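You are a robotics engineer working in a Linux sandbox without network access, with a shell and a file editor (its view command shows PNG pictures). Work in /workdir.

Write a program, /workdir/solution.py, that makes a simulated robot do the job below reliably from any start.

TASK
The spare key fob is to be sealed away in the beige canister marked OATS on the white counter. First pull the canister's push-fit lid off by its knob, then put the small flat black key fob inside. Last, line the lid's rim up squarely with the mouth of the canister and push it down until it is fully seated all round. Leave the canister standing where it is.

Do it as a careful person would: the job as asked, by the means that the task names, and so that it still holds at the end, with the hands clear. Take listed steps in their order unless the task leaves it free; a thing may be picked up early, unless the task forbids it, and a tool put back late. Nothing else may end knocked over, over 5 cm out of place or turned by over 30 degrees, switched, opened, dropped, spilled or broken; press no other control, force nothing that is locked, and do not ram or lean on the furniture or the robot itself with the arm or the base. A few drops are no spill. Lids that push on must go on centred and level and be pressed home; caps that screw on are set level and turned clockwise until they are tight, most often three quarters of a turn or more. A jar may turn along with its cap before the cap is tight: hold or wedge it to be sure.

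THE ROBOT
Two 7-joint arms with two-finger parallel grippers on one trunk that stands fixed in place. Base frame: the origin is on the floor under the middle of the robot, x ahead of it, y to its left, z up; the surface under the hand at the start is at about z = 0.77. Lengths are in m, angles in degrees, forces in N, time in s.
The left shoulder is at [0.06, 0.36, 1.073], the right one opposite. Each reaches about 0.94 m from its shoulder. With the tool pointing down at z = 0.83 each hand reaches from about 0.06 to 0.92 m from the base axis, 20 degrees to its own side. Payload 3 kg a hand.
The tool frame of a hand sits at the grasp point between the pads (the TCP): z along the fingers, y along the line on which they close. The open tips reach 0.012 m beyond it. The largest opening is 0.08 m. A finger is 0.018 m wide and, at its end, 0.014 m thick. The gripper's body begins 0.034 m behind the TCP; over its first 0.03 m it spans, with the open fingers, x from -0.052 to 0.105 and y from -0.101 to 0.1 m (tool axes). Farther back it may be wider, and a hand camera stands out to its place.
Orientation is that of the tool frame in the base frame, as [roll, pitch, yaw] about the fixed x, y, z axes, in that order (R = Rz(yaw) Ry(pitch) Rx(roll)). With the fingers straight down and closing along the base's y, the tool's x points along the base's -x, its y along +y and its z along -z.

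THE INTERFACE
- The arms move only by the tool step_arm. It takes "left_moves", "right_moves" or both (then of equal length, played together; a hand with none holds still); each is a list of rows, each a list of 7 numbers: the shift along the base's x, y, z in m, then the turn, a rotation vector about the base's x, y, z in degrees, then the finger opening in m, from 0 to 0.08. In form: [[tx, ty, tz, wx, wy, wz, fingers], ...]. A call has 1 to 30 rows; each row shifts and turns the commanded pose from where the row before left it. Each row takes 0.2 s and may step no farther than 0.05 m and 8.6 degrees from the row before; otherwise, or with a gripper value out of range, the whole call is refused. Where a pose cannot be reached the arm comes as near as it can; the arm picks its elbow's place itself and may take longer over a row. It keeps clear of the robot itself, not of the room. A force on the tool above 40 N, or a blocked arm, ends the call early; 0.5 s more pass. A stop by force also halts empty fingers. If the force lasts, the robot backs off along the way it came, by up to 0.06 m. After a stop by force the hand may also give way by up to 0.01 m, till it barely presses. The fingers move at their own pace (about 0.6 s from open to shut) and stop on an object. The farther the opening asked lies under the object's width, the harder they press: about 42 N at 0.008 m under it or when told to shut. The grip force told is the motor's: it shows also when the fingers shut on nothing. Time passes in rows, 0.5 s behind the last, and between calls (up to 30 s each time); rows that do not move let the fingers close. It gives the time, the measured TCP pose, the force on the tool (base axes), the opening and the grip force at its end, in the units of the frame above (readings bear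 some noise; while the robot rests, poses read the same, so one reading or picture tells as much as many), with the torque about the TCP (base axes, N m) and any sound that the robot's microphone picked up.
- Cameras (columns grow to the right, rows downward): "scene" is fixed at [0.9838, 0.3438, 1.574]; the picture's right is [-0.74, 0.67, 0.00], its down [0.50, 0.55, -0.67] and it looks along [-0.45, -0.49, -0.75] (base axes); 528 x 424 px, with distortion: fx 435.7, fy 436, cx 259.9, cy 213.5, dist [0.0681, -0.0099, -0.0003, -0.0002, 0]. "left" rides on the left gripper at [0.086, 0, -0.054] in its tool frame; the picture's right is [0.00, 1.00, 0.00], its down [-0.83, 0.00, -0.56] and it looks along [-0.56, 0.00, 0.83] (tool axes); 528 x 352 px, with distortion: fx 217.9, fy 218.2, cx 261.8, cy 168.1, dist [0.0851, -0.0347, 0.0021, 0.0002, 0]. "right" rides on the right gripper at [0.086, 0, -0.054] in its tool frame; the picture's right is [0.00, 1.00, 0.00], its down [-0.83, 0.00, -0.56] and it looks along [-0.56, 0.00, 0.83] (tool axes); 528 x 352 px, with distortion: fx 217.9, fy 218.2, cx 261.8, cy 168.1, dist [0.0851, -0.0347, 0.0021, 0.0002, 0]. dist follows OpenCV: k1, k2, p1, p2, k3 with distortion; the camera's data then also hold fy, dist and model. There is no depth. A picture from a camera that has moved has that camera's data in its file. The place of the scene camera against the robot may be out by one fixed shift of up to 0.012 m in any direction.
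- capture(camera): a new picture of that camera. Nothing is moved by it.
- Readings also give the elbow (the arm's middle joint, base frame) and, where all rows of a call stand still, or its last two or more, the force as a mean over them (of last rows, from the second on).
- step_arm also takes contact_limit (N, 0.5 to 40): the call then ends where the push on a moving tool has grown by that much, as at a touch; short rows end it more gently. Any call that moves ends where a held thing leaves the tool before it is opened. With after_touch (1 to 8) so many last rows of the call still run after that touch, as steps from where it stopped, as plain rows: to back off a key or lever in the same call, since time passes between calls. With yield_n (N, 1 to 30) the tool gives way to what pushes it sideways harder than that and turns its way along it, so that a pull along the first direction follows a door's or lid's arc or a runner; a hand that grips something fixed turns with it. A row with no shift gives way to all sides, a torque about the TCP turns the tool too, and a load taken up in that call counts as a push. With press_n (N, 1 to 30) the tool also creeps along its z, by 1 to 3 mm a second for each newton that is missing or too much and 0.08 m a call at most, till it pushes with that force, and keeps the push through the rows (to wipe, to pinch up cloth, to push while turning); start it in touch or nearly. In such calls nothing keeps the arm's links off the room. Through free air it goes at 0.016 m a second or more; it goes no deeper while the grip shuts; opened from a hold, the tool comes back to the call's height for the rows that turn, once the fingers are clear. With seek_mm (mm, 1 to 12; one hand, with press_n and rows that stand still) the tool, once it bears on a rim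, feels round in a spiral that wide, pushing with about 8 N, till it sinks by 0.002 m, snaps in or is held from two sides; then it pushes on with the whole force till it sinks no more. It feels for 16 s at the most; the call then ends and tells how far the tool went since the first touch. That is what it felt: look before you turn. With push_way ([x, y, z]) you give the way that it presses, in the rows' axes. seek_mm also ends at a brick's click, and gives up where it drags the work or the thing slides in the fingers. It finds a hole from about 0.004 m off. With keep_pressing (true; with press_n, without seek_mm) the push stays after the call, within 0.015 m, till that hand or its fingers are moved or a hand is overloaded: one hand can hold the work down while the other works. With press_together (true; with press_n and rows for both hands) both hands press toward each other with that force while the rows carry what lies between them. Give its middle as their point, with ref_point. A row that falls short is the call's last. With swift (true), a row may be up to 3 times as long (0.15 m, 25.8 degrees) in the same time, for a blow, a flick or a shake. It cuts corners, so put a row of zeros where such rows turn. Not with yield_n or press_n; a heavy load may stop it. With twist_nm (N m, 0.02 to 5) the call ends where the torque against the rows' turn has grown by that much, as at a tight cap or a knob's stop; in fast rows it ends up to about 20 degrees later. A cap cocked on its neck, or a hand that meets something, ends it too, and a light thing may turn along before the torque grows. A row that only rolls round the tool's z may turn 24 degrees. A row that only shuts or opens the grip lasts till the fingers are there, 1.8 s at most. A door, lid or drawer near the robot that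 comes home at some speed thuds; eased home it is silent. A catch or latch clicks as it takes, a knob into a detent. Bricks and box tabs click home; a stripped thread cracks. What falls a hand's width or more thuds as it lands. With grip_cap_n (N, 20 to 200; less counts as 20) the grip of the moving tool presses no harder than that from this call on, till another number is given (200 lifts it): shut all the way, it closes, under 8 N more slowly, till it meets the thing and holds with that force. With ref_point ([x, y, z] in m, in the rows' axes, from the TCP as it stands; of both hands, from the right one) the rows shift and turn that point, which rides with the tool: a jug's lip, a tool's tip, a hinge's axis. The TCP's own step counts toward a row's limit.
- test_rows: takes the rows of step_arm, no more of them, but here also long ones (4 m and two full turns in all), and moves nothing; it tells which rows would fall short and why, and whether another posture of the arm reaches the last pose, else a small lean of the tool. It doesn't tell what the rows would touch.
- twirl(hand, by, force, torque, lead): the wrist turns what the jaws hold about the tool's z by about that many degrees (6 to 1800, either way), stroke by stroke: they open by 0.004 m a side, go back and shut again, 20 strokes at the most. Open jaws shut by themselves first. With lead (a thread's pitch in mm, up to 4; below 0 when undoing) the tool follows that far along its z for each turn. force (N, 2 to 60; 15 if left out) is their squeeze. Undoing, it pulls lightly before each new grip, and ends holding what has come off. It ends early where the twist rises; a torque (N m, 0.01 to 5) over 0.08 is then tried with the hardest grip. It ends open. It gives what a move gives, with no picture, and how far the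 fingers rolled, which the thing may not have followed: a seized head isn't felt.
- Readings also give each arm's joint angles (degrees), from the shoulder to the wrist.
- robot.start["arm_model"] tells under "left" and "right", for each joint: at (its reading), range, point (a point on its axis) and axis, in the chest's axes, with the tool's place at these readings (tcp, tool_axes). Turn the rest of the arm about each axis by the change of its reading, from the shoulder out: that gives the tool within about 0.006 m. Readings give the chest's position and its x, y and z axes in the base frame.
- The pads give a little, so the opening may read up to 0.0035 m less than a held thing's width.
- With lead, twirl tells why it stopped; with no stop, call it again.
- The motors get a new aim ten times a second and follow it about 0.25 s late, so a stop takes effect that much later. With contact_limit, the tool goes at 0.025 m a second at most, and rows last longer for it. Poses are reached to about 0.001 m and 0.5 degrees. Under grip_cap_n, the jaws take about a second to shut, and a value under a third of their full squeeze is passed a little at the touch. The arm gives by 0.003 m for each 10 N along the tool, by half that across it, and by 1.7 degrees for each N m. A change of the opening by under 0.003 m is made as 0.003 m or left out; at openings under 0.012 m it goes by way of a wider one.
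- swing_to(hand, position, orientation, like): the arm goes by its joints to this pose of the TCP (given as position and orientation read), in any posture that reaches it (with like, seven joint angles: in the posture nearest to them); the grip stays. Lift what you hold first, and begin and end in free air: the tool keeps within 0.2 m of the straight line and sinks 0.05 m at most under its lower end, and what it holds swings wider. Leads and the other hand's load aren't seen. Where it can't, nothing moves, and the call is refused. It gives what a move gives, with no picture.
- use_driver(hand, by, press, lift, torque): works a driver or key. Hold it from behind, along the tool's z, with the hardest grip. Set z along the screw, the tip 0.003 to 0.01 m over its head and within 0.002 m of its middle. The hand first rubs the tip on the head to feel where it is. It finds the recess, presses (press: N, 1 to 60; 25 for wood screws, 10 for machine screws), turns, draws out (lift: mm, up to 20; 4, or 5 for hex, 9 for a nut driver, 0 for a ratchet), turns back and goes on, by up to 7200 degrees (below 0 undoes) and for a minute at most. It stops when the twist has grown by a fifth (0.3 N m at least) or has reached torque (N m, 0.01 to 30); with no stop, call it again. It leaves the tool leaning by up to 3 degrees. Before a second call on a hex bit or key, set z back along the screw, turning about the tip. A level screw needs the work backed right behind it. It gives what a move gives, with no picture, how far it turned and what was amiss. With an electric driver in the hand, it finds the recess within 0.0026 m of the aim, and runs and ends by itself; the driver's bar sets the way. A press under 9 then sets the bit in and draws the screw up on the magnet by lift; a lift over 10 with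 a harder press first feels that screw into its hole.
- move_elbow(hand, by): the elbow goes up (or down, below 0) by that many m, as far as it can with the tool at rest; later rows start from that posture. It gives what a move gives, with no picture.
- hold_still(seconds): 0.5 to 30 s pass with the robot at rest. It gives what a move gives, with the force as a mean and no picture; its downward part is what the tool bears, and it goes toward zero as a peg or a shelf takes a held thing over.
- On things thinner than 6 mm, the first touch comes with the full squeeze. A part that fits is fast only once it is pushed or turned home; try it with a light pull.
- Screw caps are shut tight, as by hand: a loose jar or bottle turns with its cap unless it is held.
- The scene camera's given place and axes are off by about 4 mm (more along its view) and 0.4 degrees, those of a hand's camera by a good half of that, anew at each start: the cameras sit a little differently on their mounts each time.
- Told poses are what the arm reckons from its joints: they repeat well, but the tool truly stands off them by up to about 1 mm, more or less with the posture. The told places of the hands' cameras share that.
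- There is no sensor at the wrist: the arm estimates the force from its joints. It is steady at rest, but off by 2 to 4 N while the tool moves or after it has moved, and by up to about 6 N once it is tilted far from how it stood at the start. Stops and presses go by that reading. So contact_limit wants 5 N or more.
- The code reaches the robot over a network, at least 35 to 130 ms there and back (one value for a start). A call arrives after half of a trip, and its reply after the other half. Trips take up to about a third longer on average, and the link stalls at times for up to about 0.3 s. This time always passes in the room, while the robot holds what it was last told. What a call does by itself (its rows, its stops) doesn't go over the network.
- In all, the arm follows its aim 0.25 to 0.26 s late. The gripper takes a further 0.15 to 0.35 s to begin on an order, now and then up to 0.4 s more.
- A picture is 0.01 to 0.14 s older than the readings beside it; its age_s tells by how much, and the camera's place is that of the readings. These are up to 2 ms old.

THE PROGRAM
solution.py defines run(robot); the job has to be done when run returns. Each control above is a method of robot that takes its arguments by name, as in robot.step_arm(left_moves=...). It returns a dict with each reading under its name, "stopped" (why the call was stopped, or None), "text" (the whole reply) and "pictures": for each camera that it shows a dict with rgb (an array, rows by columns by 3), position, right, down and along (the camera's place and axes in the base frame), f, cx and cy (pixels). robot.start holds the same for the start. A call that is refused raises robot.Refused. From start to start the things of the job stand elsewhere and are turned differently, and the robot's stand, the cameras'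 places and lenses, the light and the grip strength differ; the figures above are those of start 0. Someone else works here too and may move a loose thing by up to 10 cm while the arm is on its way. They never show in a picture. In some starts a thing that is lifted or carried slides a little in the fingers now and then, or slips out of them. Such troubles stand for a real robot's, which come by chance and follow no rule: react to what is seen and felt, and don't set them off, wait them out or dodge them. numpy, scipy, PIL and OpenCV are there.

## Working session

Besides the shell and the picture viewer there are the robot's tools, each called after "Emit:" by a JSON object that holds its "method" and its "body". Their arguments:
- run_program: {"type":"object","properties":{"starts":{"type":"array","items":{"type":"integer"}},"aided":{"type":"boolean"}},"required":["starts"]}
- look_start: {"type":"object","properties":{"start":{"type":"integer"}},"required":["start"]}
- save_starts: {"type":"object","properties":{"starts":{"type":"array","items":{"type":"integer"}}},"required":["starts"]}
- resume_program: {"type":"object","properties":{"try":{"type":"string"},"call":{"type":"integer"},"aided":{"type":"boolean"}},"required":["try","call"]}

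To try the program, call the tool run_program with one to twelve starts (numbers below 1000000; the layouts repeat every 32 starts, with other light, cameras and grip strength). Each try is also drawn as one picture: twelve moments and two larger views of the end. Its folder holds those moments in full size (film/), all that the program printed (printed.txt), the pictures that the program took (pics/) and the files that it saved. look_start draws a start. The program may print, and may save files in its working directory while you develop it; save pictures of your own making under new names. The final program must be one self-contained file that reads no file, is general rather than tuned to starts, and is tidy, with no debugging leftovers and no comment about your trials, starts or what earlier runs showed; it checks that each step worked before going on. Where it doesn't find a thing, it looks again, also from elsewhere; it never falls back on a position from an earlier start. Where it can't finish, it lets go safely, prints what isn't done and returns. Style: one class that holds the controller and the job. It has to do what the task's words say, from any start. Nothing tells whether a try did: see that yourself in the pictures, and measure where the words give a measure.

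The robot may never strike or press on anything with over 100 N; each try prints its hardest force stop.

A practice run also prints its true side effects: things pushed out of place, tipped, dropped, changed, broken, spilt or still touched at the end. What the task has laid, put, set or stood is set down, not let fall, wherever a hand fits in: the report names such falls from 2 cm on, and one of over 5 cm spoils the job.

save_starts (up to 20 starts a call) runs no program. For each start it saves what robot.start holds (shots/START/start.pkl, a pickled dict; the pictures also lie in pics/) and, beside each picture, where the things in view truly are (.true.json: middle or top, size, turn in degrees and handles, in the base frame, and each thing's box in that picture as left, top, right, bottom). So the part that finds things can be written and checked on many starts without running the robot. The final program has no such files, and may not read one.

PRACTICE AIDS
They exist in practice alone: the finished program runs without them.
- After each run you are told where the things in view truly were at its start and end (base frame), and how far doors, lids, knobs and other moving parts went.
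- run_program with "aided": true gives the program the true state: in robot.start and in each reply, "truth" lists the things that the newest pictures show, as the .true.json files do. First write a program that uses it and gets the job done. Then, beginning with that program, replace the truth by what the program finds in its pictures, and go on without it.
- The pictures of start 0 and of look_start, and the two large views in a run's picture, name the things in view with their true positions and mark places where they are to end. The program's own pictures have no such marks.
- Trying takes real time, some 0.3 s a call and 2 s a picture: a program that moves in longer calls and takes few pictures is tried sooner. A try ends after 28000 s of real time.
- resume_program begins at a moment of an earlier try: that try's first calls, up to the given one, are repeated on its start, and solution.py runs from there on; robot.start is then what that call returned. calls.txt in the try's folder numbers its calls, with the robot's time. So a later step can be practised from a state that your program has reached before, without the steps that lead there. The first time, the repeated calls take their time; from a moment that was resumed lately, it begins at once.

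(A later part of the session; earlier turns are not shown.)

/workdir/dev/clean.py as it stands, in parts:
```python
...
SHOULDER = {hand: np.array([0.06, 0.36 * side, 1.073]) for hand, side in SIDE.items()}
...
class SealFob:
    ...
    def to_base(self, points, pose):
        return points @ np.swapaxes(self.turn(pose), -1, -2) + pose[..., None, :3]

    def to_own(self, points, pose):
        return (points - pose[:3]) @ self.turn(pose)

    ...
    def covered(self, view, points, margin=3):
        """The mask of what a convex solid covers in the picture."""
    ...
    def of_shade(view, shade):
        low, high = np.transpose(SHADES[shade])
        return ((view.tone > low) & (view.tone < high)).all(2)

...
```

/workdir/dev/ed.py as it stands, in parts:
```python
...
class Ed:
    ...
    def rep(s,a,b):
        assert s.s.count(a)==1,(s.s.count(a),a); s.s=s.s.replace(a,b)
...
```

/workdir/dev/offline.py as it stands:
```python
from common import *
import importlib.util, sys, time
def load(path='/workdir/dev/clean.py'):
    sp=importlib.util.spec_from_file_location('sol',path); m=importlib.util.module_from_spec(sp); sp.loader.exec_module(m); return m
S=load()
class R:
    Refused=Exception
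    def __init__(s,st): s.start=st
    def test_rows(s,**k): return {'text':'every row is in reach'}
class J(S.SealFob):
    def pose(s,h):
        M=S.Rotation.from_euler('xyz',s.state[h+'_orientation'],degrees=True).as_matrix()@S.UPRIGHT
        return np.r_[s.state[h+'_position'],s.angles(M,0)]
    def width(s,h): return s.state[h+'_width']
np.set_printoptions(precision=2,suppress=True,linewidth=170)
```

```bash
cd /workdir; sed -n 420,760p dev/clean.py
```

```text
        cells = np.argwhere(self.heights == 0).astype(np.int32)
        if len(cells):
            near_corners = np.array([[0, 0], [0, self.bare.shape[1] - 1]], np.int32)
            self.counter = cv2.dilate(hull(cells), np.ones((15, 15))) > 0
            self.gangway = cv2.dilate(hull(np.r_[cells, near_corners]) - hull(cells), np.ones((9, 9))) > 0

    def calibrate(self, hand, picture):
        """Learn how the camera sits on its mount from where the black finger pads show."""
        view = self.look(hand, picture)
        inner, outer = self.width(hand) / 2 + 0.002, self.width(hand) / 2 + 0.009
        corners = np.array([(-0.0093, inner, -0.0092), (-0.0093, outer, -0.0092), (-0.0093, outer, 0.0047),
                            (0.0099, outer, 0.0047), (0.0099, inner, 0.0047)])
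        marks = corners[:-1, None] + np.linspace(0.15, 0.85, 7)[:, None] * np.diff(corners, axis=0)[:, None]
        ends = np.stack([marks[:, :-1], marks[:, 1:]], 2).reshape(-1, 2, 3)
        ends = np.r_[ends, ends * [1, -1, 1]]
        pose = self.pose(hand)
        seen, share, _ = self.fit(view, lambda at: (ends, np.ones(len(ends), bool)), pose,
                                  [0.004] * 3 + [0.01] * 3, (14, 10, 6, 3, 2, 2))
        if share > 0.4:
            self.mount[hand] -= self.to_own(seen[:3], pose)

    def note(self, name, sighting):
        self.things[name] = sighting.pose
        if sighting.form in ("closed", "loose"):
            self.things["canister"] = np.r_[sighting.pose[:2], RIM, 0, 0, 0]

    def pictures(self, first, roam):
        """New pictures from the given camera, then from the others and, if the hands may roam, from other places."""
        for camera in sorted((*SIDE, "scene"), key=lambda camera: camera != first):
            yield self.look(camera)
        for hand in SIDE if roam else ():
            self.make_way(hand)
            for bearing in SIDE[hand] * np.array([-15, -40, 5]):
                self.travel(hand, self.around(hand, 0.62, bearing, bearing))
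                yield self.look(hand)

    def locate(self, name, camera, view=None, roam=False):
        """Look for a thing till it has been seen well enough, and note where it is."""
        found, best = [], None
        for view in itertools.chain([view] if view else [], self.pictures(camera, roam)):
            found.append(self.detect(view, name))
            best = self.agree(found)
            if best and best.support > ENOUGH_OUTLINE:
                break
        if best is None:
            raise RuntimeError(f"the {name} is not to be seen")
        self.note(name, best)
        return best

    def find(self, *names):
        """Search, also from elsewhere, for those things whose place isn't known."""
        for name in names:
            if name not in self.things:
                self.locate(name, "right", roam=True)

    def survey(self):
        """Get to know the cameras, the counter and the things on it from the first pictures."""
        pictures = self.robot.start["pictures"]
        for hand in SIDE:
            self.calibrate(hand, pictures[hand])
        views = [self.look(camera, pictures[camera]) for camera in (*SIDE, "scene")]
        self.chart(views)
        for name in ("lid", "fob"):
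            best = self.agree([self.detect(view, name) for view in views])
            if best and best.support > ENOUGH_OUTLINE:
                self.note(name, best)
                self.forget_spot(best.pose)

    # ---------------------------------------------------------------- choosing poses

    def strain(self, hand, poses):
        """For many poses, how far the wrist is from the shoulder and how far its last joint is turned."""
        def dot(a, b):
            return (a * b).sum(-1, keepdims=True)

        ahead, _, up = np.moveaxis(self.turn(poses), -1, 0)
        top = poses[:, :3] + WRIST_UP * up - SHOULDER[hand]
        forearm = self.unit(top)
        for _ in range(10):
            outward = self.unit(forearm - dot(forearm, up) * up)
            wrist = top - WRIST_BACK * outward
            span = np.linalg.norm(wrist, axis=1, keepdims=True)
            line = wrist / span
            cosine = (span ** 2 + FOREARM ** 2 - UPPER_ARM ** 2) / (2 * span * FOREARM)
            bend = np.arccos(np.clip(cosine, -1, 1)) + FOREARM_BEND
            forearm = self.unit(forearm + line * np.cos(bend) - self.unit([0, 0, 1] - line[:, 2:] * line) * np.sin(bend))
        twist = np.degrees(np.arctan2(dot(np.cross(outward, ahead), up), dot(outward, ahead)))[:, 0]
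        plain = poses[:, 3] - self.bearing(hand, poses)
        return span[:, 0], SIDE[hand] * (plain + (twist - plain + 180) % 360 - 180)

    def room(self):
        """For each level and cell, the distance to whatever else may stand there; below 0 inside it."""
        heights = np.where(self.gangway, 0, self.heights)
        distances = []
        for level in LEVELS:
            taken = (heights > level + LEVELS[1]).astype(np.uint8)
            distances.append(cv2.distanceTransform(1 - taken, cv2.DIST_L2, 5) - cv2.distanceTransform(taken, cv2.DIST_L2, 5))
        return np.array(distances) * CELL

    def crowding(self, points):
        """A cost for each cloud of points, growing as it nears the other things on the counter."""
        room = self.room()
        cells = (points[..., [2, 0, 1]] - np.r_[COUNTER, CORNER]) / [LEVELS[1], CELL, CELL]
        cells = np.clip(cells.astype(int), 0, np.array(room.shape) - 1)
        distance = np.where(points[..., 2] < COUNTER + LEVELS[-1], room[tuple(np.moveaxis(cells, -1, 0))], 1)
        return 60 * np.clip(0.04 - distance.min(-1), 0, 0.2)

    def gap(self, points, target):
        """For each cloud of points, its distance from the canister's wall and, unless that is the aim, the lid."""
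        def from_rim(centre, radius, top, hollow=False):
            radial = self.apart(points, centre) - radius
            return np.hypot(radial if hollow else np.maximum(radial, 0), np.maximum(points[..., 2] - top, 0)).min(-1)

        gaps = [from_rim(self.things["canister"], CAN_RADIUS, RIM, hollow=True)]
        if target != "lid":
            lid = self.things["lid"]
            gaps += [from_rim(lid, radius, lid[2] + z - KNOB_UP) for radius, z in (LID_PROFILE[2], LID_PROFILE[5])]
            gaps.append(from_rim(lid, KNOB_RADIUS, lid[2] + KNOB_HALF_HEIGHT))
        return np.min(gaps, 0)

    def rate(self, hand, poses, opening, target, least_gap=0.01):
        """What each pose costs in strain and closeness to things; infinite where it can't be taken."""
        cost = np.hypot(poses[:, 4], poses[:, 5]) / 15 + abs(poses[:, 3] - self.pose(hand)[3]) / 200
        for level in (poses, self.raised(poses)):
            span, twist = self.strain(hand, level)
            cost += 20 * np.maximum(span - 0.69, 0) + 500 * np.maximum(span - 0.713, 0) + abs(twist) / 400
            cost[(span > WRIST_REACH) | (twist < WRIST_TWIST[0]) | (twist > WRIST_TWIST[1])] = np.inf
        usable = np.isfinite(cost)
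        if usable.any():
            body = self.to_base(np.concatenate(self.body_blocks()), poses[usable])
            fingers = self.to_base(np.concatenate(self.finger_blocks(opening, 0.01)), poses[usable])
            gap = np.minimum(self.gap(body, target), self.gap(fingers, target))
            cost[usable] += 100 * np.maximum(2.5 * least_gap - gap, 0) + self.crowding(body[:, ::3])
            cost[usable] += np.where((gap < least_gap) | (body[..., 2].min(1) < COUNTER + 0.008), np.inf, 0)
        return cost

    def stances(self, hand, place, leans):
        """Hand poses at a place, for the given leans (first index) and all the yaws of the wrist (second index)."""
        yaws = self.bearing(hand, place) + SIDE[hand] * np.arange(-210, 151, 10)
        return np.array([[[*place[:3], yaw, lean, 0] for yaw in yaws] for lean in leans])

    def knob_grasps(self, hand):
        """Ways to take the knob, with a lean that also lets the hand hold the lid level over the canister."""
        leans = np.arange(0, 25, 2)
        grasps = self.stances(hand, self.things["lid"], leans)
        grasps[..., 2] += KNOB_GRIP + 0.004 * np.sin(np.radians(grasps[..., 4]))
        seats = self.stances(hand, np.r_[self.things["canister"][:2], KNOB_SEATED + KNOB_GRIP], leans)
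        grasp_cost, seat_cost = (self.rate(hand, poses.reshape(-1, 6), KNOB_OPENING, "lid").reshape(len(leans), -1)
                                 for poses in (grasps, seats))
        return grasps.reshape(-1, 6), ((grasp_cost + seat_cost.min(1, keepdims=True)) / 2).ravel()

    def fob_grasps(self, hand, fob=None):
        """Ways to take the fob: best squarely across its middle, but askew or by its ends where reach demands it."""
        fob = self.things["fob"] if fob is None else fob
        bearing = self.bearing(hand, fob)
        leans = np.radians(np.arange(-48, 19, 3))
        heights = COUNTER + 0.002 + 0.012 * np.cos(leans) + 0.0095 * abs(np.sin(leans))
        grasps, awkward = [], []
        for quarter, skew, nearer in itertools.product(range(-6, 7), (0, -10, 10, -20, 20, -30, 30), (0, 0.012)):
            square = (fob[3] - bearing) % 180 + 90 * quarter
            by_ends = quarter % 2
            if not -215 < SIDE[hand] * (square + skew) < 155 or by_ends and (abs(skew) > 10 or nearer):
                continue
            along = np.radians(bearing + square)
            place = fob[:2] - nearer * np.sign(np.cos(np.radians(square))) * np.array([np.cos(along), np.sin(along)])
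            grasps += [[*place, z, bearing + square + skew, np.degrees(lean), 0] for lean, z in zip(leans, heights)]
            awkward += [4 * by_ends + (skew / 15) ** 2 + 50 * nearer] * len(leans)
        grasps = np.array(grasps)
        cost = self.rate(hand, grasps, 0.08, "fob") + awkward
        return grasps, cost + self.fob_releases(hand, FOB_WIDTH, np.zeros(6))[1].min()

    def fob_touches(self, hand, stroke):
        """Ways to set the shut fingertips on the fob, at its middle or its near end, and to drag it by a stroke."""
        fob = self.things["fob"]
        near_end = np.sign(self.to_own(SHOULDER[hand], fob)) * [0.023, 0.009, 0]
        places = self.to_base(np.array([0 * near_end, near_end]), fob)
        poses = np.concatenate([self.stances(hand, place, range(-60, 21, 10)).reshape(-1, 6) + [0, 0, 0, 0, 0, roll]
                                for place in places for roll in range(-40, 41, 10)])
        poses[:, 2] = COUNTER + FOB_THICKNESS
        cost = 60 * self.apart(poses, fob)
        corners = np.array([(x, y, -0.012) for x in (-0.009, 0.009) for y in (-0.014, 0.014)])
        corners = self.to_base(corners, poses * [0, 0, 0, 1, 1, 1])
        lowest = corners[..., 2:] < corners[..., 2:].min(1, keepdims=True) + 0.0005
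        poses[:, :3] -= (corners * lowest).sum(1) / lowest.sum(1)
        for share in (0, 0.5, 1):
            usable = np.isfinite(cost)
            if usable.any():
                cost[usable] += self.rate(hand, poses[usable] + share * stroke, 0, "fob", 0.006) / 3
        return poses, cost

    def fob_strokes(self):
        """The drags over free counter that would leave the fob much easier to take, the best first."""
        def awkwardness(place):
            nearest = min(self.apart(place, shoulder) for shoulder in SHOULDER.values())
            return min(30 + 100 * nearest, *(self.fob_grasps(hand, place)[1].min() for hand in SIDE))

        fob = self.things["fob"]
        worth_it = awkwardness(fob) - DRAG_COST
        if worth_it < 1:
            return []
        room = self.mean_around((self.heights == 0) & ~self.gangway, 0, 0.03) > 0.9
        rated = []
        for length, angle in itertools.product((0.04, 0.08, 0.13), np.radians(np.arange(0, 360, 22.5))):
            stroke = length * np.array([np.cos(angle), np.sin(angle), 0, 0, 0, 0])
            way = np.linspace(fob, fob + stroke, 8)
            clear = all(self.apart(way, self.things[name])[1:].min() > min(0.095, self.apart(fob, self.things[name]))
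                        for name in ("canister", "lid"))
            if clear and room.flat[self.apart(GRID, way[-1]).argmin()]:
                rated.append((awkwardness(way[-1]) + 5 * length, stroke))
        return [stroke for cost, stroke in sorted(rated, key=lambda pair: pair[0]) if cost < worth_it]

    def fob_releases(self, hand, width, grip):
        """Ways to hold the fob in the middle of the mouth, each as deep as the hand fits."""
        margin, opening = 0.005, width + RELEASE
        leans = np.arange(-48, 37, 4)
        poses = self.stances(hand, self.things["canister"], leans)
        cloud = np.concatenate(self.finger_blocks(opening, 0.003) + self.body_blocks(0.008))
        for row, lean in zip(poses, leans):
            tipped = np.array([0, 0, 0, 0, lean, 0])
            middle = self.compose(tipped, grip)[:3] / 2 * [1, 1, 0]
            points = self.to_base(cloud, tipped) - middle
            radial = abs(np.hypot(points[:, 0], points[:, 1]) - CAN_RADIUS)
            near = radial < margin
            row[:, :3] -= self.turn(row * [0, 0, 0, 1, 0, 0]) @ middle
            row[:, 2] = RIM + np.max(np.sqrt(margin ** 2 - radial[near] ** 2) - points[near, 2])
        poses = poses.reshape(-1, 6)
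        return poses, self.rate(hand, poses, opening, "fob", 0.002) + 60 * (poses[:, 2] - RIM + 0.025)

    def lid_holds(self, hand, places):
        """Ways to hold the lid level with its knob at the places, for several yaws each."""
        yaws = self.things["lid"][3] + np.arange(-90, 91, 15)
        hand_on_lid = self.inverse(self.held.grip)
        poses = np.array([self.compose(np.r_[place, yaw, 0, 0], hand_on_lid) for place in places for yaw in yaws])
        midway = self.raised(poses + self.pose(hand)) / 2
        midway[:, 2] = HOVER
        on_the_way = self.crowding(self.to_base(np.concatenate(self.body_blocks(0.03)), midway))
        return poses, self.rate(hand, poses, KNOB_OPENING, "lid") + on_the_way

    def lid_rests(self, hand):
        """Ways to set the lid down on bare counter, near the canister but out of the way."""
        cost = 30 * (1 - np.nan_to_num(self.mean_around(self.bare.astype(np.float32), 0, LID_RADIUS + 0.02)))
        cost += 4 * self.apart(GRID, self.things["canister"])
        for name, least, ample in (("canister", 0.13, 0.18), ("fob", 0.12, 0.22)):
            if name in self.things:
                distance = self.apart(GRID, self.things[name])
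                cost += np.where(distance < least, np.inf, 30 * np.maximum(ample - distance, 0))
        cost[self.apart(GRID, SHOULDER[hand]) > max(0.78, self.apart(self.pose(hand), SHOULDER[hand]))] = np.inf
        places, cost = GRID[::4, ::4].reshape(-1, 2), cost[::4, ::4].ravel()
        best = np.argsort(cost)[:40]
        poses, strain = self.lid_holds(hand, np.c_[places[best], np.full(len(best), KNOB_LYING)])
        return poses, strain + np.repeat(np.where(cost[best] < 12, cost[best], np.inf), len(poses) // len(best))

    def choose(self, options, purpose):
        """The cheapest hand and pose that the robot says it can reach; options maps hands to (poses, costs)."""
        for hand in sorted(options, key=lambda hand: options[hand][1].min()):
            poses, cost = options[hand]
            for _ in range(12):
                if not np.isfinite(cost.min()):
                    break
                self.make_way(hand)
                pose = poses[cost.argmin()]
                rows = self.rows(hand, [*self.route(hand, pose), pose], 0.2, 40)
                if "every row is in reach" in self.robot.test_rows(**{f"{hand}_moves": rows})["text"]:
                    return hand, pose
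                cost = np.where((abs(poses - pose) < [0.02, 0.02, 0.02, 12, 4, 4]).all(1), np.inf, cost)
        raise RuntimeError(f"there is no clear way to {purpose}")

    # ---------------------------------------------------------------- moving

    def pose(self, hand):
        tool = Rotation.from_euler("xyz", self.state[f"{hand}_orientation"], degrees=True).as_matrix()
        position = np.array(self.state[f"{hand}_position"])
        near = self.bearing(hand, position) + SIDE[hand] * self.state[f"{hand}_joint angles"][6]
        return np.r_[position, self.angles(tool @ UPRIGHT, near)]

    def width(self, hand):
        return self.state[f"{hand}_width"]

    def push(self, hand):
        return self.state[f"{hand}_wrist_force"][2]

    def read(self, reply):
        """Take in a reply: the readings, the sounds of the lid, and whether a held thing is still there."""
        self.state = reply
        for sound in re.findall(r"\b(?:pop|snap)", " ".join(re.findall(r"heard:.*", reply["text"]))):
            self.snapped = sound == "snap"
        if self.held:
            self.things[self.held.name] = self.compose(self.pose(self.held.hand), self.held.grip)
            if self.width(self.held.hand) < 0.012 or "left the tool" in (reply["stopped"] or ""):
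                name, self.held = self.held.name, None
                raise RuntimeError(f"the {name} slipped from the fingers")

    def rows(self, hand, poses, pace, turn_pace=8.0):
        """Rows from where the hand really is through the poses; it tilts directly while it spins about itself."""
        way = np.array([self.pose(hand), *poses])
        spins = Rotation.from_euler("z", way[:, 3:4], degrees=True)
        way = np.c_[way[:, :4], (Rotation.from_matrix(self.turn(way)) * spins.inv()).as_rotvec(degrees=True)]
        rows = []
        for here, there in zip(way, way[1:]):
            shift, spin, tilt = map(np.linalg.norm, np.split(there - here, [3, 4]))
            count = int(max(shift / pace, (spin + tilt) / turn_pace)) + 1
            steps = np.linspace(here, there, count + 1)
            frames = Rotation.from_rotvec(steps[:, 4:], True) * Rotation.from_euler("z", steps[:, 3:4], True)
            turns = (frames[1:] * frames[:-1].inv()).as_rotvec(degrees=True)
            rows += np.c_[np.diff(steps[:, :3], axis=0), turns, np.full(count, self.opening[hand])].tolist()
        return rows

    def move(self, hand, *poses, pace=0.04, **limits):
        """Go through the poses; tells whether nothing stopped the hand."""
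        rows = self.rows(hand, poses, pace)
        for first in range(0, len(rows), 30):
            self.read(self.robot.step_arm(**{f"{hand}_moves": rows[first:first + 30]}, **limits))
            if self.state["stopped"]:
                return False
        return True

    def go(self, hand, *poses, pace=0.04, within=0.002):
        """Go through free air and make sure of ending at the last pose."""
        for _ in range(4):
            if not self.move(hand, *poses, pace=pace):
                raise RuntimeError(f"the {hand} hand was stopped: {self.state['stopped']}")
            poses = poses[-1:]
            miss = poses[0] - self.pose(hand)
            if np.linalg.norm(miss[:3]) < within and abs(miss[3:]).max() < 1.5:
                return
        if np.linalg.norm(miss[:3]) > 0.004 or abs(miss[3:]).max() > 3:
            raise RuntimeError(f"the {hand} hand fell short")

    def lower(self, hand, pose, pace=0.005):
        """Go down to a pose or till a touch; gives how far above the pose the hand ended."""
        for _ in range(4):
            before = self.pose(hand)[2]
            if self.move(hand, pose, pace=pace, contact_limit=TOUCH) or before - self.pose(hand)[2] < 0.002:
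                break
        return self.pose(hand)[2] - pose[2]

    def set_fingers(self, hand, opening):
        self.opening[hand] = float(min(opening, 0.08))
        self.read(self.robot.step_arm(**{f"{hand}_moves": [[0, 0, 0, 0, 0, 0, self.opening[hand]]]}))
```

```bash
cd /workdir; sed -n 760,1100p dev/clean.py; cat dev/debug_tail.py; cat dev/mk.sh; cat dev/lg.sh; cat dev/ed.py
```

```text
    def around(self, hand, radius, bearing, yaw):
        """An upright pose high above everything, at a distance and bearing from the shoulder."""
        way = np.array([np.cos(np.radians(bearing)), np.sin(np.radians(bearing))])
        return np.r_[SHOULDER[hand][:2] + radius * way, HIGH, yaw, 0, 0]

    def route(self, hand, goal):
        """The way to above a pose: straight up and across, with an empty hand's big turns made near the robot."""
        here = self.pose(hand)
        way = [self.raised(here)]
        if self.held is None and abs(goal[3] - here[3]) > 60:
            for pose in (here, goal):
                bearing = self.bearing(hand, pose)
                twist = np.clip(SIDE[hand] * (pose[3] - bearing), WRIST_TWIST[0] + 10, WRIST_TWIST[1] - 10)
                way.append(self.around(hand, 0.46, bearing, bearing + SIDE[hand] * twist))
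        return [*way, self.raised(goal)]

    def travel(self, hand, goal):
        self.go(hand, *self.route(hand, goal), pace=0.025 if self.held else 0.045)

    def rest(self, hand):
        """Take an empty hand out of the way, with its camera towards the work."""
        pose = self.around(hand, 0.42, 0, -25 * SIDE[hand])
        if np.linalg.norm(self.pose(hand)[:3] - pose[:3]) > 0.01:
            self.travel(hand, pose)

    def make_way(self, hand):
        self.rest("left" if hand == "right" else "right")

    def let_go(self, hand):
        """Open the fingers just enough and take the hand straight up."""
        self.held = None
        self.set_fingers(hand, self.width(hand) + RELEASE)
        self.go(hand, self.raised(self.pose(hand)), pace=0.02, within=0.004)

    # ---------------------------------------------------------------- the job

    def approach(self, name, options, opening):
        """Go down to the best pose at a thing, looking at it anew on the way; gives the hand and the pose."""
        for _ in range(ATTEMPTS):
            hand, goal = self.choose(options(), f"reach the {name}")
            self.opening[hand] = opening
            self.travel(hand, goal)
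            for height in (HOVER, self.things[name][2] + 0.035, COUNTER):
                stage = self.raised(goal, height)
                if self.pose(hand)[2] > stage[2] + 0.005 and self.lower(hand, stage) > 0.004:
                    raise RuntimeError(f"the hand met something on its way to the {name}")
                before = self.things[name]
                shift = (self.locate(name, hand).pose - before) * [1, 1, name == "lid", name == "fob", 0, 0]
                shift[3] = (shift[3] + 90) % 180 - 90
                if np.linalg.norm(shift[:3]) > 0.007 or abs(shift[3]) > 8:
                    break
                goal = goal + shift
            else:
                return hand, goal
        raise RuntimeError(f"the {name} is never where it was seen before")

    def take(self, name, grasps, opening, widths):
        """Take hold of a thing and lift it; gives the hand."""
        hand, grasp = self.approach(name, lambda: {hand: grasps(hand) for hand in SIDE}, opening)
        if self.apart(self.pose(hand), grasp) > 0.001:
            self.go(hand, grasp, pace=0.004, within=0.001)
        if name == "fob":
            self.lower(hand, self.shifted(grasp, -0.005), pace=0.002)
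        self.set_fingers(hand, 0)
        if not widths[0] < self.width(hand) < widths[1]:
            self.let_go(hand)
            raise RuntimeError(f"the fingers missed the {name}")
        grip = self.compose(self.inverse(self.pose(hand)), self.things[name])
        if name == "lid":
            grip = self.compose(grip, np.array([0, 0, 0, -grip[3], 0, 0]))
        self.held = SimpleNamespace(name=name, hand=hand, grip=grip, origin=grasp)
        self.go(hand, self.shifted(grasp, 0.015), pace=0.003, within=0.004)
        self.go(hand, self.raised(grasp), pace=0.02)
        return hand

    def take_lid(self):
        """Lift the lid by its knob and see how it hangs; gives the hand and its picture."""
        hand = self.take("lid", self.knob_grasps, KNOB_OPENING, (0.014, 0.026))
        self.snapped = False
        return hand, self.see_held_lid(hand)

    def see_held_lid(self, hand):
        """Measure the lid's pose in the fingers; gives the picture."""
        view = self.look(hand)
        fits = [self.measure(view, "lid", "loose", self.things["lid"] + [0, 0, 0, 0, lean, 0])
                for lean in (0, -8, 8, -16, 16)]
        pose, score = max(fits, key=lambda fit: fit[1])
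        if not score:
            raise RuntimeError("the lid doesn't show in the fingers")
        self.things["lid"] = pose
        self.held.grip = self.compose(self.inverse(self.pose(hand)), pose)
        return view

    def set_down(self, hand, pose):
        """Carry what the hand holds to a pose, lower it till it bears on something and let go."""
        self.travel(hand, pose)
        self.lower(hand, self.shifted(pose, 0.008))
        self.lower(hand, self.shifted(pose, -0.004), pace=0.002)
        self.let_go(hand)

    def open_canister(self):
        """Pull the lid off by its knob and lay it on the counter."""
        self.find("lid", "canister")
        lid = self.things["lid"]
        if lid[2] > RIM or self.apart(lid, self.things.get("fob", SHOULDER["left"])) < 0.09:
            self.forget_spot(self.things["canister"])
            hand, view = self.take_lid()
            self.locate("canister", hand, view)
            self.set_down(*self.choose({hand: self.lid_rests(hand)}, "set the lid down"))
            if self.locate("lid", hand).form != "lying":
                raise RuntimeError("the lid is not lying on the counter")

    def forget_spot(self, place):
        """Keep a thing of the job, whose shape is known, out of the chart of other things."""
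        self.heights[self.apart(GRID, place) < CAN_RADIUS + 0.04] = 0

    def fob_shows_inside(self, view):
        """Whether the canister's floor, as far as the picture shows it, has a dark thing on it."""
        can = self.things["canister"]
        mouth = self.covered(view, self.to_base(self.models["open"][0][0], can), -2) & ~view.hidden
        floor = self.from_above(view, np.where(mouth, view.tone[..., 0], np.nan), FOB_LYING + 0.006)
        floor = floor[(self.apart(GRID, can) < 0.04) & np.isfinite(floor)]
        return len(floor) > 60 and (floor < np.percentile(floor, 90) - 0.9).sum() * CELL ** 2 > 0.0004

    def fob_is_inside(self):
        """Look into the canister from right above."""
        def sights(hand):
            poses = self.stances(hand, np.r_[self.things["canister"][:2], RIM + 0.01], range(-36, 1, 4)).reshape(-1, 6)
            poses[:, :3] -= self.turn(poses) @ [-0.04, 0, -0.09]
            return poses, self.rate(hand, poses, 0.08, "fob")

        hand, pose = self.choose({hand: sights(hand) for hand in SIDE}, "look into the canister")
        self.travel(hand, pose)
        view = self.look(hand)
        self.locate("canister", hand, view)
        return self.fob_shows_inside(view)

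    def drag_fob(self):
        """Where the fob lies too far off or too near the canister, drag it with a fingertip; tells if it did."""
        for stroke in self.fob_strokes()[:8]:
            if any(np.isfinite(self.fob_touches(hand, stroke)[1].min()) for hand in SIDE):
                break
        else:
            return False
        hand, touch = self.approach("fob", lambda: {hand: self.fob_touches(hand, stroke) for hand in SIDE}, 0)
        free = self.push(hand)
        self.lower(hand, self.shifted(touch, -0.005), pace=0.002)
        self.press(hand, free, lambda: TOUCH)
        self.move(hand, self.pose(hand) + stroke, pace=0.005)
        self.go(hand, self.raised(self.pose(hand)), pace=0.01, within=0.004)
        self.things["fob"] = self.things["fob"] + stroke
        self.locate("fob", hand)
        return True

    def put_fob_in(self):
        """Take the fob, hold it as deep in the canister as the hand fits, and let go."""
        self.find("lid", "canister")
        if "fob" not in self.things and self.fob_was_lifted and self.fob_is_inside():
            return
        self.find("fob")
        self.open_canister()
        for _ in range(3):
            if not self.drag_fob():
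                break
        hand = self.take("fob", self.fob_grasps, 0.08, (0.028, 0.072))
        self.fob_was_lifted = True
        self.approach("canister", lambda: {hand: self.fob_releases(hand, self.width(hand), self.held.grip)}, 0)
        self.let_go(hand)
        del self.things["fob"]
        view = self.look(hand)
        self.locate("canister", hand, view)
        if not self.fob_shows_inside(view) and not self.fob_is_inside():
            raise RuntimeError("the fob doesn't show in the canister")

    def line_up(self, hand):
        """Bring the lid level and centred above the mouth, seeing both in one picture; gives the seated hand pose."""
        for _ in range(8):
            seat = np.r_[self.things["canister"][:2], KNOB_SEATED]
            if self.apart(self.things["lid"], seat) > 0.01:
                self.travel(*self.choose({hand: self.lid_holds(hand, [seat])}, "bring the lid to the canister"))
            view = self.see_held_lid(hand)
            seen_by = self.locate("canister", hand, view).camera
            lid, can = self.things["lid"], self.things["canister"]
            pose = self.compose(np.r_[can[:2], KNOB_SEATED, lid[3], 0, 0], self.inverse(self.held.grip))
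            if seen_by == hand and self.apart(lid, can) < 0.0015 and abs(lid[4:]).max() < 1:
                return pose
            if self.apart(lid, can) <= 0.01:
                self.go(hand, self.raised(pose), pace=0.01, within=0.001)
        raise RuntimeError("the lid won't line up with the mouth")

    def press(self, hand, free, enough):
        """Push straight down in small steps till the force over its free reading is enough."""
        for _ in range(14):
            if self.push(hand) - free > enough():
                break
            self.read(self.robot.step_arm(**{f"{hand}_moves": [[0, 0, -0.0015, 0, 0, 0, self.opening[hand]]]}))
            if self.state["stopped"]:
                break

    def seating_force(self):
        return PRESS if self.snapped else PRESS_MOST

    def seat_lid(self):
        """Take the lid, line it up with the mouth and push it down over the rim."""
        hand, _ = self.take_lid()
        for _ in range(3):
            seated = self.line_up(hand)
            above = self.shifted(seated, LID_OVERLAP + 0.005)
            if self.lower(hand, above) < 0.003:
                self.go(hand, above, pace=0.004, within=0.0008)
                free = self.push(hand)
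                if self.lower(hand, seated, pace=0.002) < 0.005:
                    self.press(hand, free, self.seating_force)
                    self.let_go(hand)
                    return hand
            self.go(hand, self.raised(self.pose(hand)), pace=0.005)
        raise RuntimeError("the lid keeps landing on the rim")

    def check_seat(self, hand):
        lid = self.locate("lid", hand).pose
        if abs(lid[2] - KNOB_SEATED) > 0.004 or abs(lid[4:]).max() > 3:
            raise RuntimeError("the lid doesn't sit level on the canister")

    def close_canister(self):
        """Seat the lid, then press it home once more with shut fingers, which can't pull it loose again."""
        self.find("lid", "canister")
        hand = self.seat_lid()
        self.check_seat(hand)

        top = np.r_[self.things["lid"][:3], self.pose(hand)[3:]]
        top[:3] += [0, 0, KNOB_HALF_HEIGHT] + 0.012 * self.turn(top)[:, 2]
        self.set_fingers(hand, 0)
        self.lower(hand, self.shifted(top, 0.008))
        free = self.push(hand)
        if abs(self.lower(hand, self.shifted(top, -0.001), pace=0.002)) < 0.005:
            self.press(hand, free, self.seating_force)
        self.go(hand, self.raised(top), pace=0.01, within=0.004)
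        self.set_fingers(hand, 0.08)
        self.check_seat(hand)
        if not self.snapped:
            raise RuntimeError("the lid has not snapped home")

    def back_off(self):
        """After trouble: put back what is held, clear the hands away and forget where things were."""
        def put_back():
            self.read(self.robot.hold_still(seconds=1.0))
            if self.held:
                self.set_down(self.held.hand, self.held.origin)

        def release():
            if self.held:
                self.lower(self.held.hand, self.held.origin)
                self.let_go(self.held.hand)

        for action in (put_back, release, lambda: self.rest("left"), lambda: self.rest("right")):
            try:
                action()
            except (RuntimeError, self.robot.Refused) as trouble:
                print(f"While backing off: {trouble}.")
        self.things.clear()

    def run(self):
        steps = [(self.open_canister, "the lid is not off"),
                 (self.put_fob_in, "the fob is not in the canister"),
                 (self.close_canister, "the lid is not pressed home")]
        self.survey()
        for number, (step, _) in enumerate(steps):
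            for _ in range(ATTEMPTS):
                try:
                    step()
                    break
                except (RuntimeError, self.robot.Refused) as trouble:
                    print(f"Trouble: {trouble}.")
                    self.back_off()
            else:
                print("Not done: " + "; ".join(undone for _, undone in steps[number:]) + ".")
                return
        self.back_off()
        print("Done: the fob is in the canister and the lid is pressed home.")


def run(robot):
    SealFob(robot).run()


# ======================================================================= development logging
import time as _time, traceback as _tb
_LOG = []
def _log(*a):
    with open("log.txt", "a") as f: f.write(" ".join(str(x) for x in a) + "\n")
def _p(p): return "[%.4f %.4f %.4f|%.1f %.1f %.1f]" % tuple(p)
class _Robot:
    def __init__(s, r): s._r = r; s.n = 0; s.job = None; s.truth = {}; s.start = r.start; s.Refused = r.Refused; s.upd(r.start)
    def upd(s, rep):
        t = rep.get("truth")
        for x in t if isinstance(t, list) else []: s.truth[x["name"]] = x
    def __getattr__(s, name):
        f = getattr(s._r, name)
        def call(**k):
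            s.n += 1; rep = f(**k); s.upd(rep)
            if name == "test_rows":
                if "every" not in rep["text"]: _log(s.n, "  test", rep["text"][:220])
            elif name == "capture": _log(s.n, "  capture", k["camera"])
            else:
                h = "left" if "left_moves" in k else "right"; old = s.job.state; s.job.state = rep
                tr = " ".join("%s(%.3f %.3f %.3f t%s)" % (n[0], *s.truth[n]["centre"], s.truth[n]["tilt"]) for n in ("canister", "lid", "key fob") if n in s.truth)
                _log(s.n, "  %.0fs" % rep["time_s"], h[0], len(k.get(h + "_moves", [])), "c" if "contact_limit" in k else "", _p(s.job.pose(h)), "F", rep[h + "_wrist_force"], "w", rep[h + "_width"], "q7", rep[h + "_joint angles"][6],
                     "STOP " + rep["stopped"][:110] if rep["stopped"] else "", [l for l in rep["text"].splitlines() if l.startswith("heard")] or "", tr)
                s.job.state = old
            return rep
        return call
class _Job(SealFob):
    def note(s, name, g):
        t = s.robot.truth.get({"fob": "key fob"}.get(name, name)); e = ""
        if t: e = "err mm %s" % np.round((g.pose[:3] - t["centre"] - np.array([0, 0, {"lid": .017, "canister": .068, "fob": 0}[name]])) * 1000, 1)
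        _log("    see", name, g.form, g.camera, _p(g.pose), "%.0f/%.0f" % (g.score, g.support), e); super().note(name, g)
    def choose(s, options, purpose):
        costs = {h: round(float(o[1].min()), 2) for h, o in options.items()}
        _log("  CHOOSE", purpose, costs)
        h, p = super().choose(options, purpose); _log("    ->", h, _p(p), np.round(np.ravel(s.strain(h, p[None])), 3)); return h, p
    def see_held_lid(s, hand):
        v = super().see_held_lid(hand); _log("    held lid", _p(s.things["lid"]), "grip", _p(s.held.grip)); return v
    def fob_shows_inside(s, view):
        r = super().fob_shows_inside(view); _log("    inside", r); return r
    def fob_strokes(s):
        r = super().fob_strokes(); _log('  strokes', [x[:2].round(2).tolist() for x in r[:4]]); return r
    def back_off(s):
        if _tb.format_exc().startswith("Trace"): _log("TROUBLE", _tb.format_exc().strip().splitlines()[-1], [f.name for f in _tb.extract_tb(__import__("sys").exc_info()[2])])
        super().back_off()
def run(robot):
    if 'left' not in robot.start.get('pictures', {}):
        robot.start['pictures'] = {c: robot.capture(camera=c)['pictures'][c] for c in ('left', 'right', 'scene')}
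    r = _Robot(robot); j = _Job(r); r.job = j; t = _time.process_time()
    j.run(); _log("mount", {h: np.round(m * 1000, 1).tolist() for h, m in j.mount.items()}); print("calls", r.n, "sim", j.state["time_s"], "cpu %.0f" % (_time.process_time() - t))
#!/bin/sh
cd /workdir/dev
if [ "$1" = clean ]; then cp clean.py ../solution.py; else cat clean.py debug_tail.py > ../solution.py; fi
python -m py_compile ../solution.py && wc -l clean.py
#!/bin/sh
# lg.sh run from to : compact log
cut -c1-260 /workdir/runs/$1/log.txt | sed -e 's/stopped in row \([0-9]*\) ([a-z]* hand): the force on the tool changed.*/touch/' -e 's/ \+/ /g' | sed -n "${2:-1},${3:-400}p"
import sys
P='/workdir/dev/clean.py'
class Ed:
    def __enter__(s): s.s=open(P).read(); return s
    def __exit__(s,t,*a):
        if t is None: open(P,'w').write(s.s)
    def rep(s,a,b):
        assert s.s.count(a)==1,(s.s.count(a),a); s.s=s.s.replace(a,b)
    def method(s,name,new):
        a=s.s.index('    def %s('%name)
        import re
        m=re.compile(r'\n(    def |    @|    # ---|\ndef )').search(s.s,a+10); b=m.start()+1
        s.s=s.s[:a]+(new.strip('\n')+'\n\n' if new.strip() else '')+s.s[b:]
```

```bash
cd /workdir/dev; cat > e1.py <<'EOF'
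from ed import Ed
with Ed() as e:
    e.rep("""            area = self.covered(view, self.to_base(mesh, pose), -1)
            shown = self.of_shade(view, shade)[area & ~hidden]
            if len(shown) > 8 and shown.mean() < 0.45:
                return pose, 0.0
            hidden = hidden | area
""","""            solid = self.to_base(mesh, pose)
            shown = self.of_shade(view, shade)[self.covered(view, solid, -1) & ~hidden]
            if len(shown) > 8 and shown.mean() < 0.45:
                return pose, 0.0
            hidden = hidden | self.covered(view, solid, 2)
""")
    e.rep("""        near_end = np.sign(self.to_own(SHOULDER[hand], fob)) * [0.023, 0.009, 0]
        places = self.to_base(np.array([0 * near_end, near_end]), fob)
""","""        near_end = np.sign(self.to_own(SHOULDER[hand], fob)) * [0.023, 0.008, 0]
        places = self.to_base(np.outer([0, 0.6, 1], near_end), fob)
""")
EOF
python e1.py; ./mk.sh; cat t_det.py | head -50; cat t_mc.py
```

```text
1043 clean.py
from offline import *
names={'lid':'lid','fob':'key fob'}
t0=time.time()
for i in map(int,sys.argv[1:]) if len(sys.argv)>1 else range(32):
    s,th=load_start(i); j=J(R(s))
    for h in S.SIDE: j.calibrate(h,s['pictures'][h])
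    line=f'{i:2d}'; V={cam:j.look(cam,s['pictures'][cam]) for cam in ('right','left','scene')}; B=''; j.chart(V.values())
    for n in ('lid','canister','fob'):
        if n!='canister': line+=' |'
        F=[j.detect(v,n) for v in V.values()]; c=np.array(th[names.get(n,n)]['centre'])
        for cam,d in zip(V,F):
            ok=lambda g:np.hypot(*(g.pose[:2]-c[:2]))<.03 and g.form in('closed','flat','loose')
            good=[(np.hypot(*(g.pose[:2]-c[:2]))*1000,g.form[0],g.score) for g in d if ok(g)]
            if n!='canister': line+=' '+('%2.0f%s%3.0f'%max(good,key=lambda g:g[2]) if good else '  --  ')
            for g in d:
                if not ok(g): B+=' %s%s(%.2f %.2f)%.0f'%(g.form,cam[0].upper(),*g.pose[:2],g.score)
        g=j.agree(F)
        if n!='canister': line+=' =>%2.0f'%(np.hypot(*(g.pose[:2]-c[:2]))*1000) if g else ' NONE'
        if n=='lid' and g: j.things['lid']=g.pose
        if n=='canister': j.things['canister']=np.r_[j.things['lid'][:2],S.RIM,0,0,0]
    print(line,B[:80])
print(time.time()-t0)
from offline import *
rng=np.random.default_rng(int(sys.argv[1])); res=[]
for i in range(int(sys.argv[1]),32,2):
    s,th=load_start(i); j=S.SealFob(R(s)); j.survey()
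    def best(o):
        h=min(o,key=lambda h:o[h][1].min()); p=o[h][0][o[h][1].argmin()]; return h,p,o[h][1].min()
    def at(h,p): j.pose=lambda hh,h=h,p=p: p if hh==h else j.around(hh,.42,0,-25*S.SIDE[hh])
    h,p,c=best({h:j.knob_grasps(h) for h in S.SIDE}); at(h,j.raised(p))
    j.things['lid'][3]=p[3]; j.held=S.SimpleNamespace(grip=j.compose(j.inverse(p),j.things['lid']))
    h,p,c=best({h:j.lid_rests(h)}); j.things['lid']=np.r_[p[:2],S.KNOB_LYING,0,0,0]; j.held=None; at(h,j.raised(p))
    f0=np.r_[th['key fob']['centre'],th['key fob']['yaw'],0,0]; out=[]
    free=j.mean_around((j.heights==0).astype(np.float32)*~j.gangway,0,.02)
    while len(out)<8:
        a=rng.uniform(0,6.283); f=f0+np.r_[rng.uniform(.04,.1)*np.array([np.cos(a),np.sin(a)]),0,0,0,0]; c=((f[:2]-S.CORNER)/S.CELL).astype(int)
        if j.apart(f,j.things['canister'])<.09 or j.apart(f,j.things['lid'])<.09 or not free[c[0],c[1]]>.8: continue
        j.things['fob']=f; h,p,c=best({h:j.fob_grasps(h) for h in S.SIDE})
        out.append('%4.1f'%c if np.isfinite(c) else ' inf(can %.2f sh %.2f)'%(j.apart(f,j.things['canister']),j.apart(f,S.SHOULDER['left'])))
    print(i,*out,flush=True)
```

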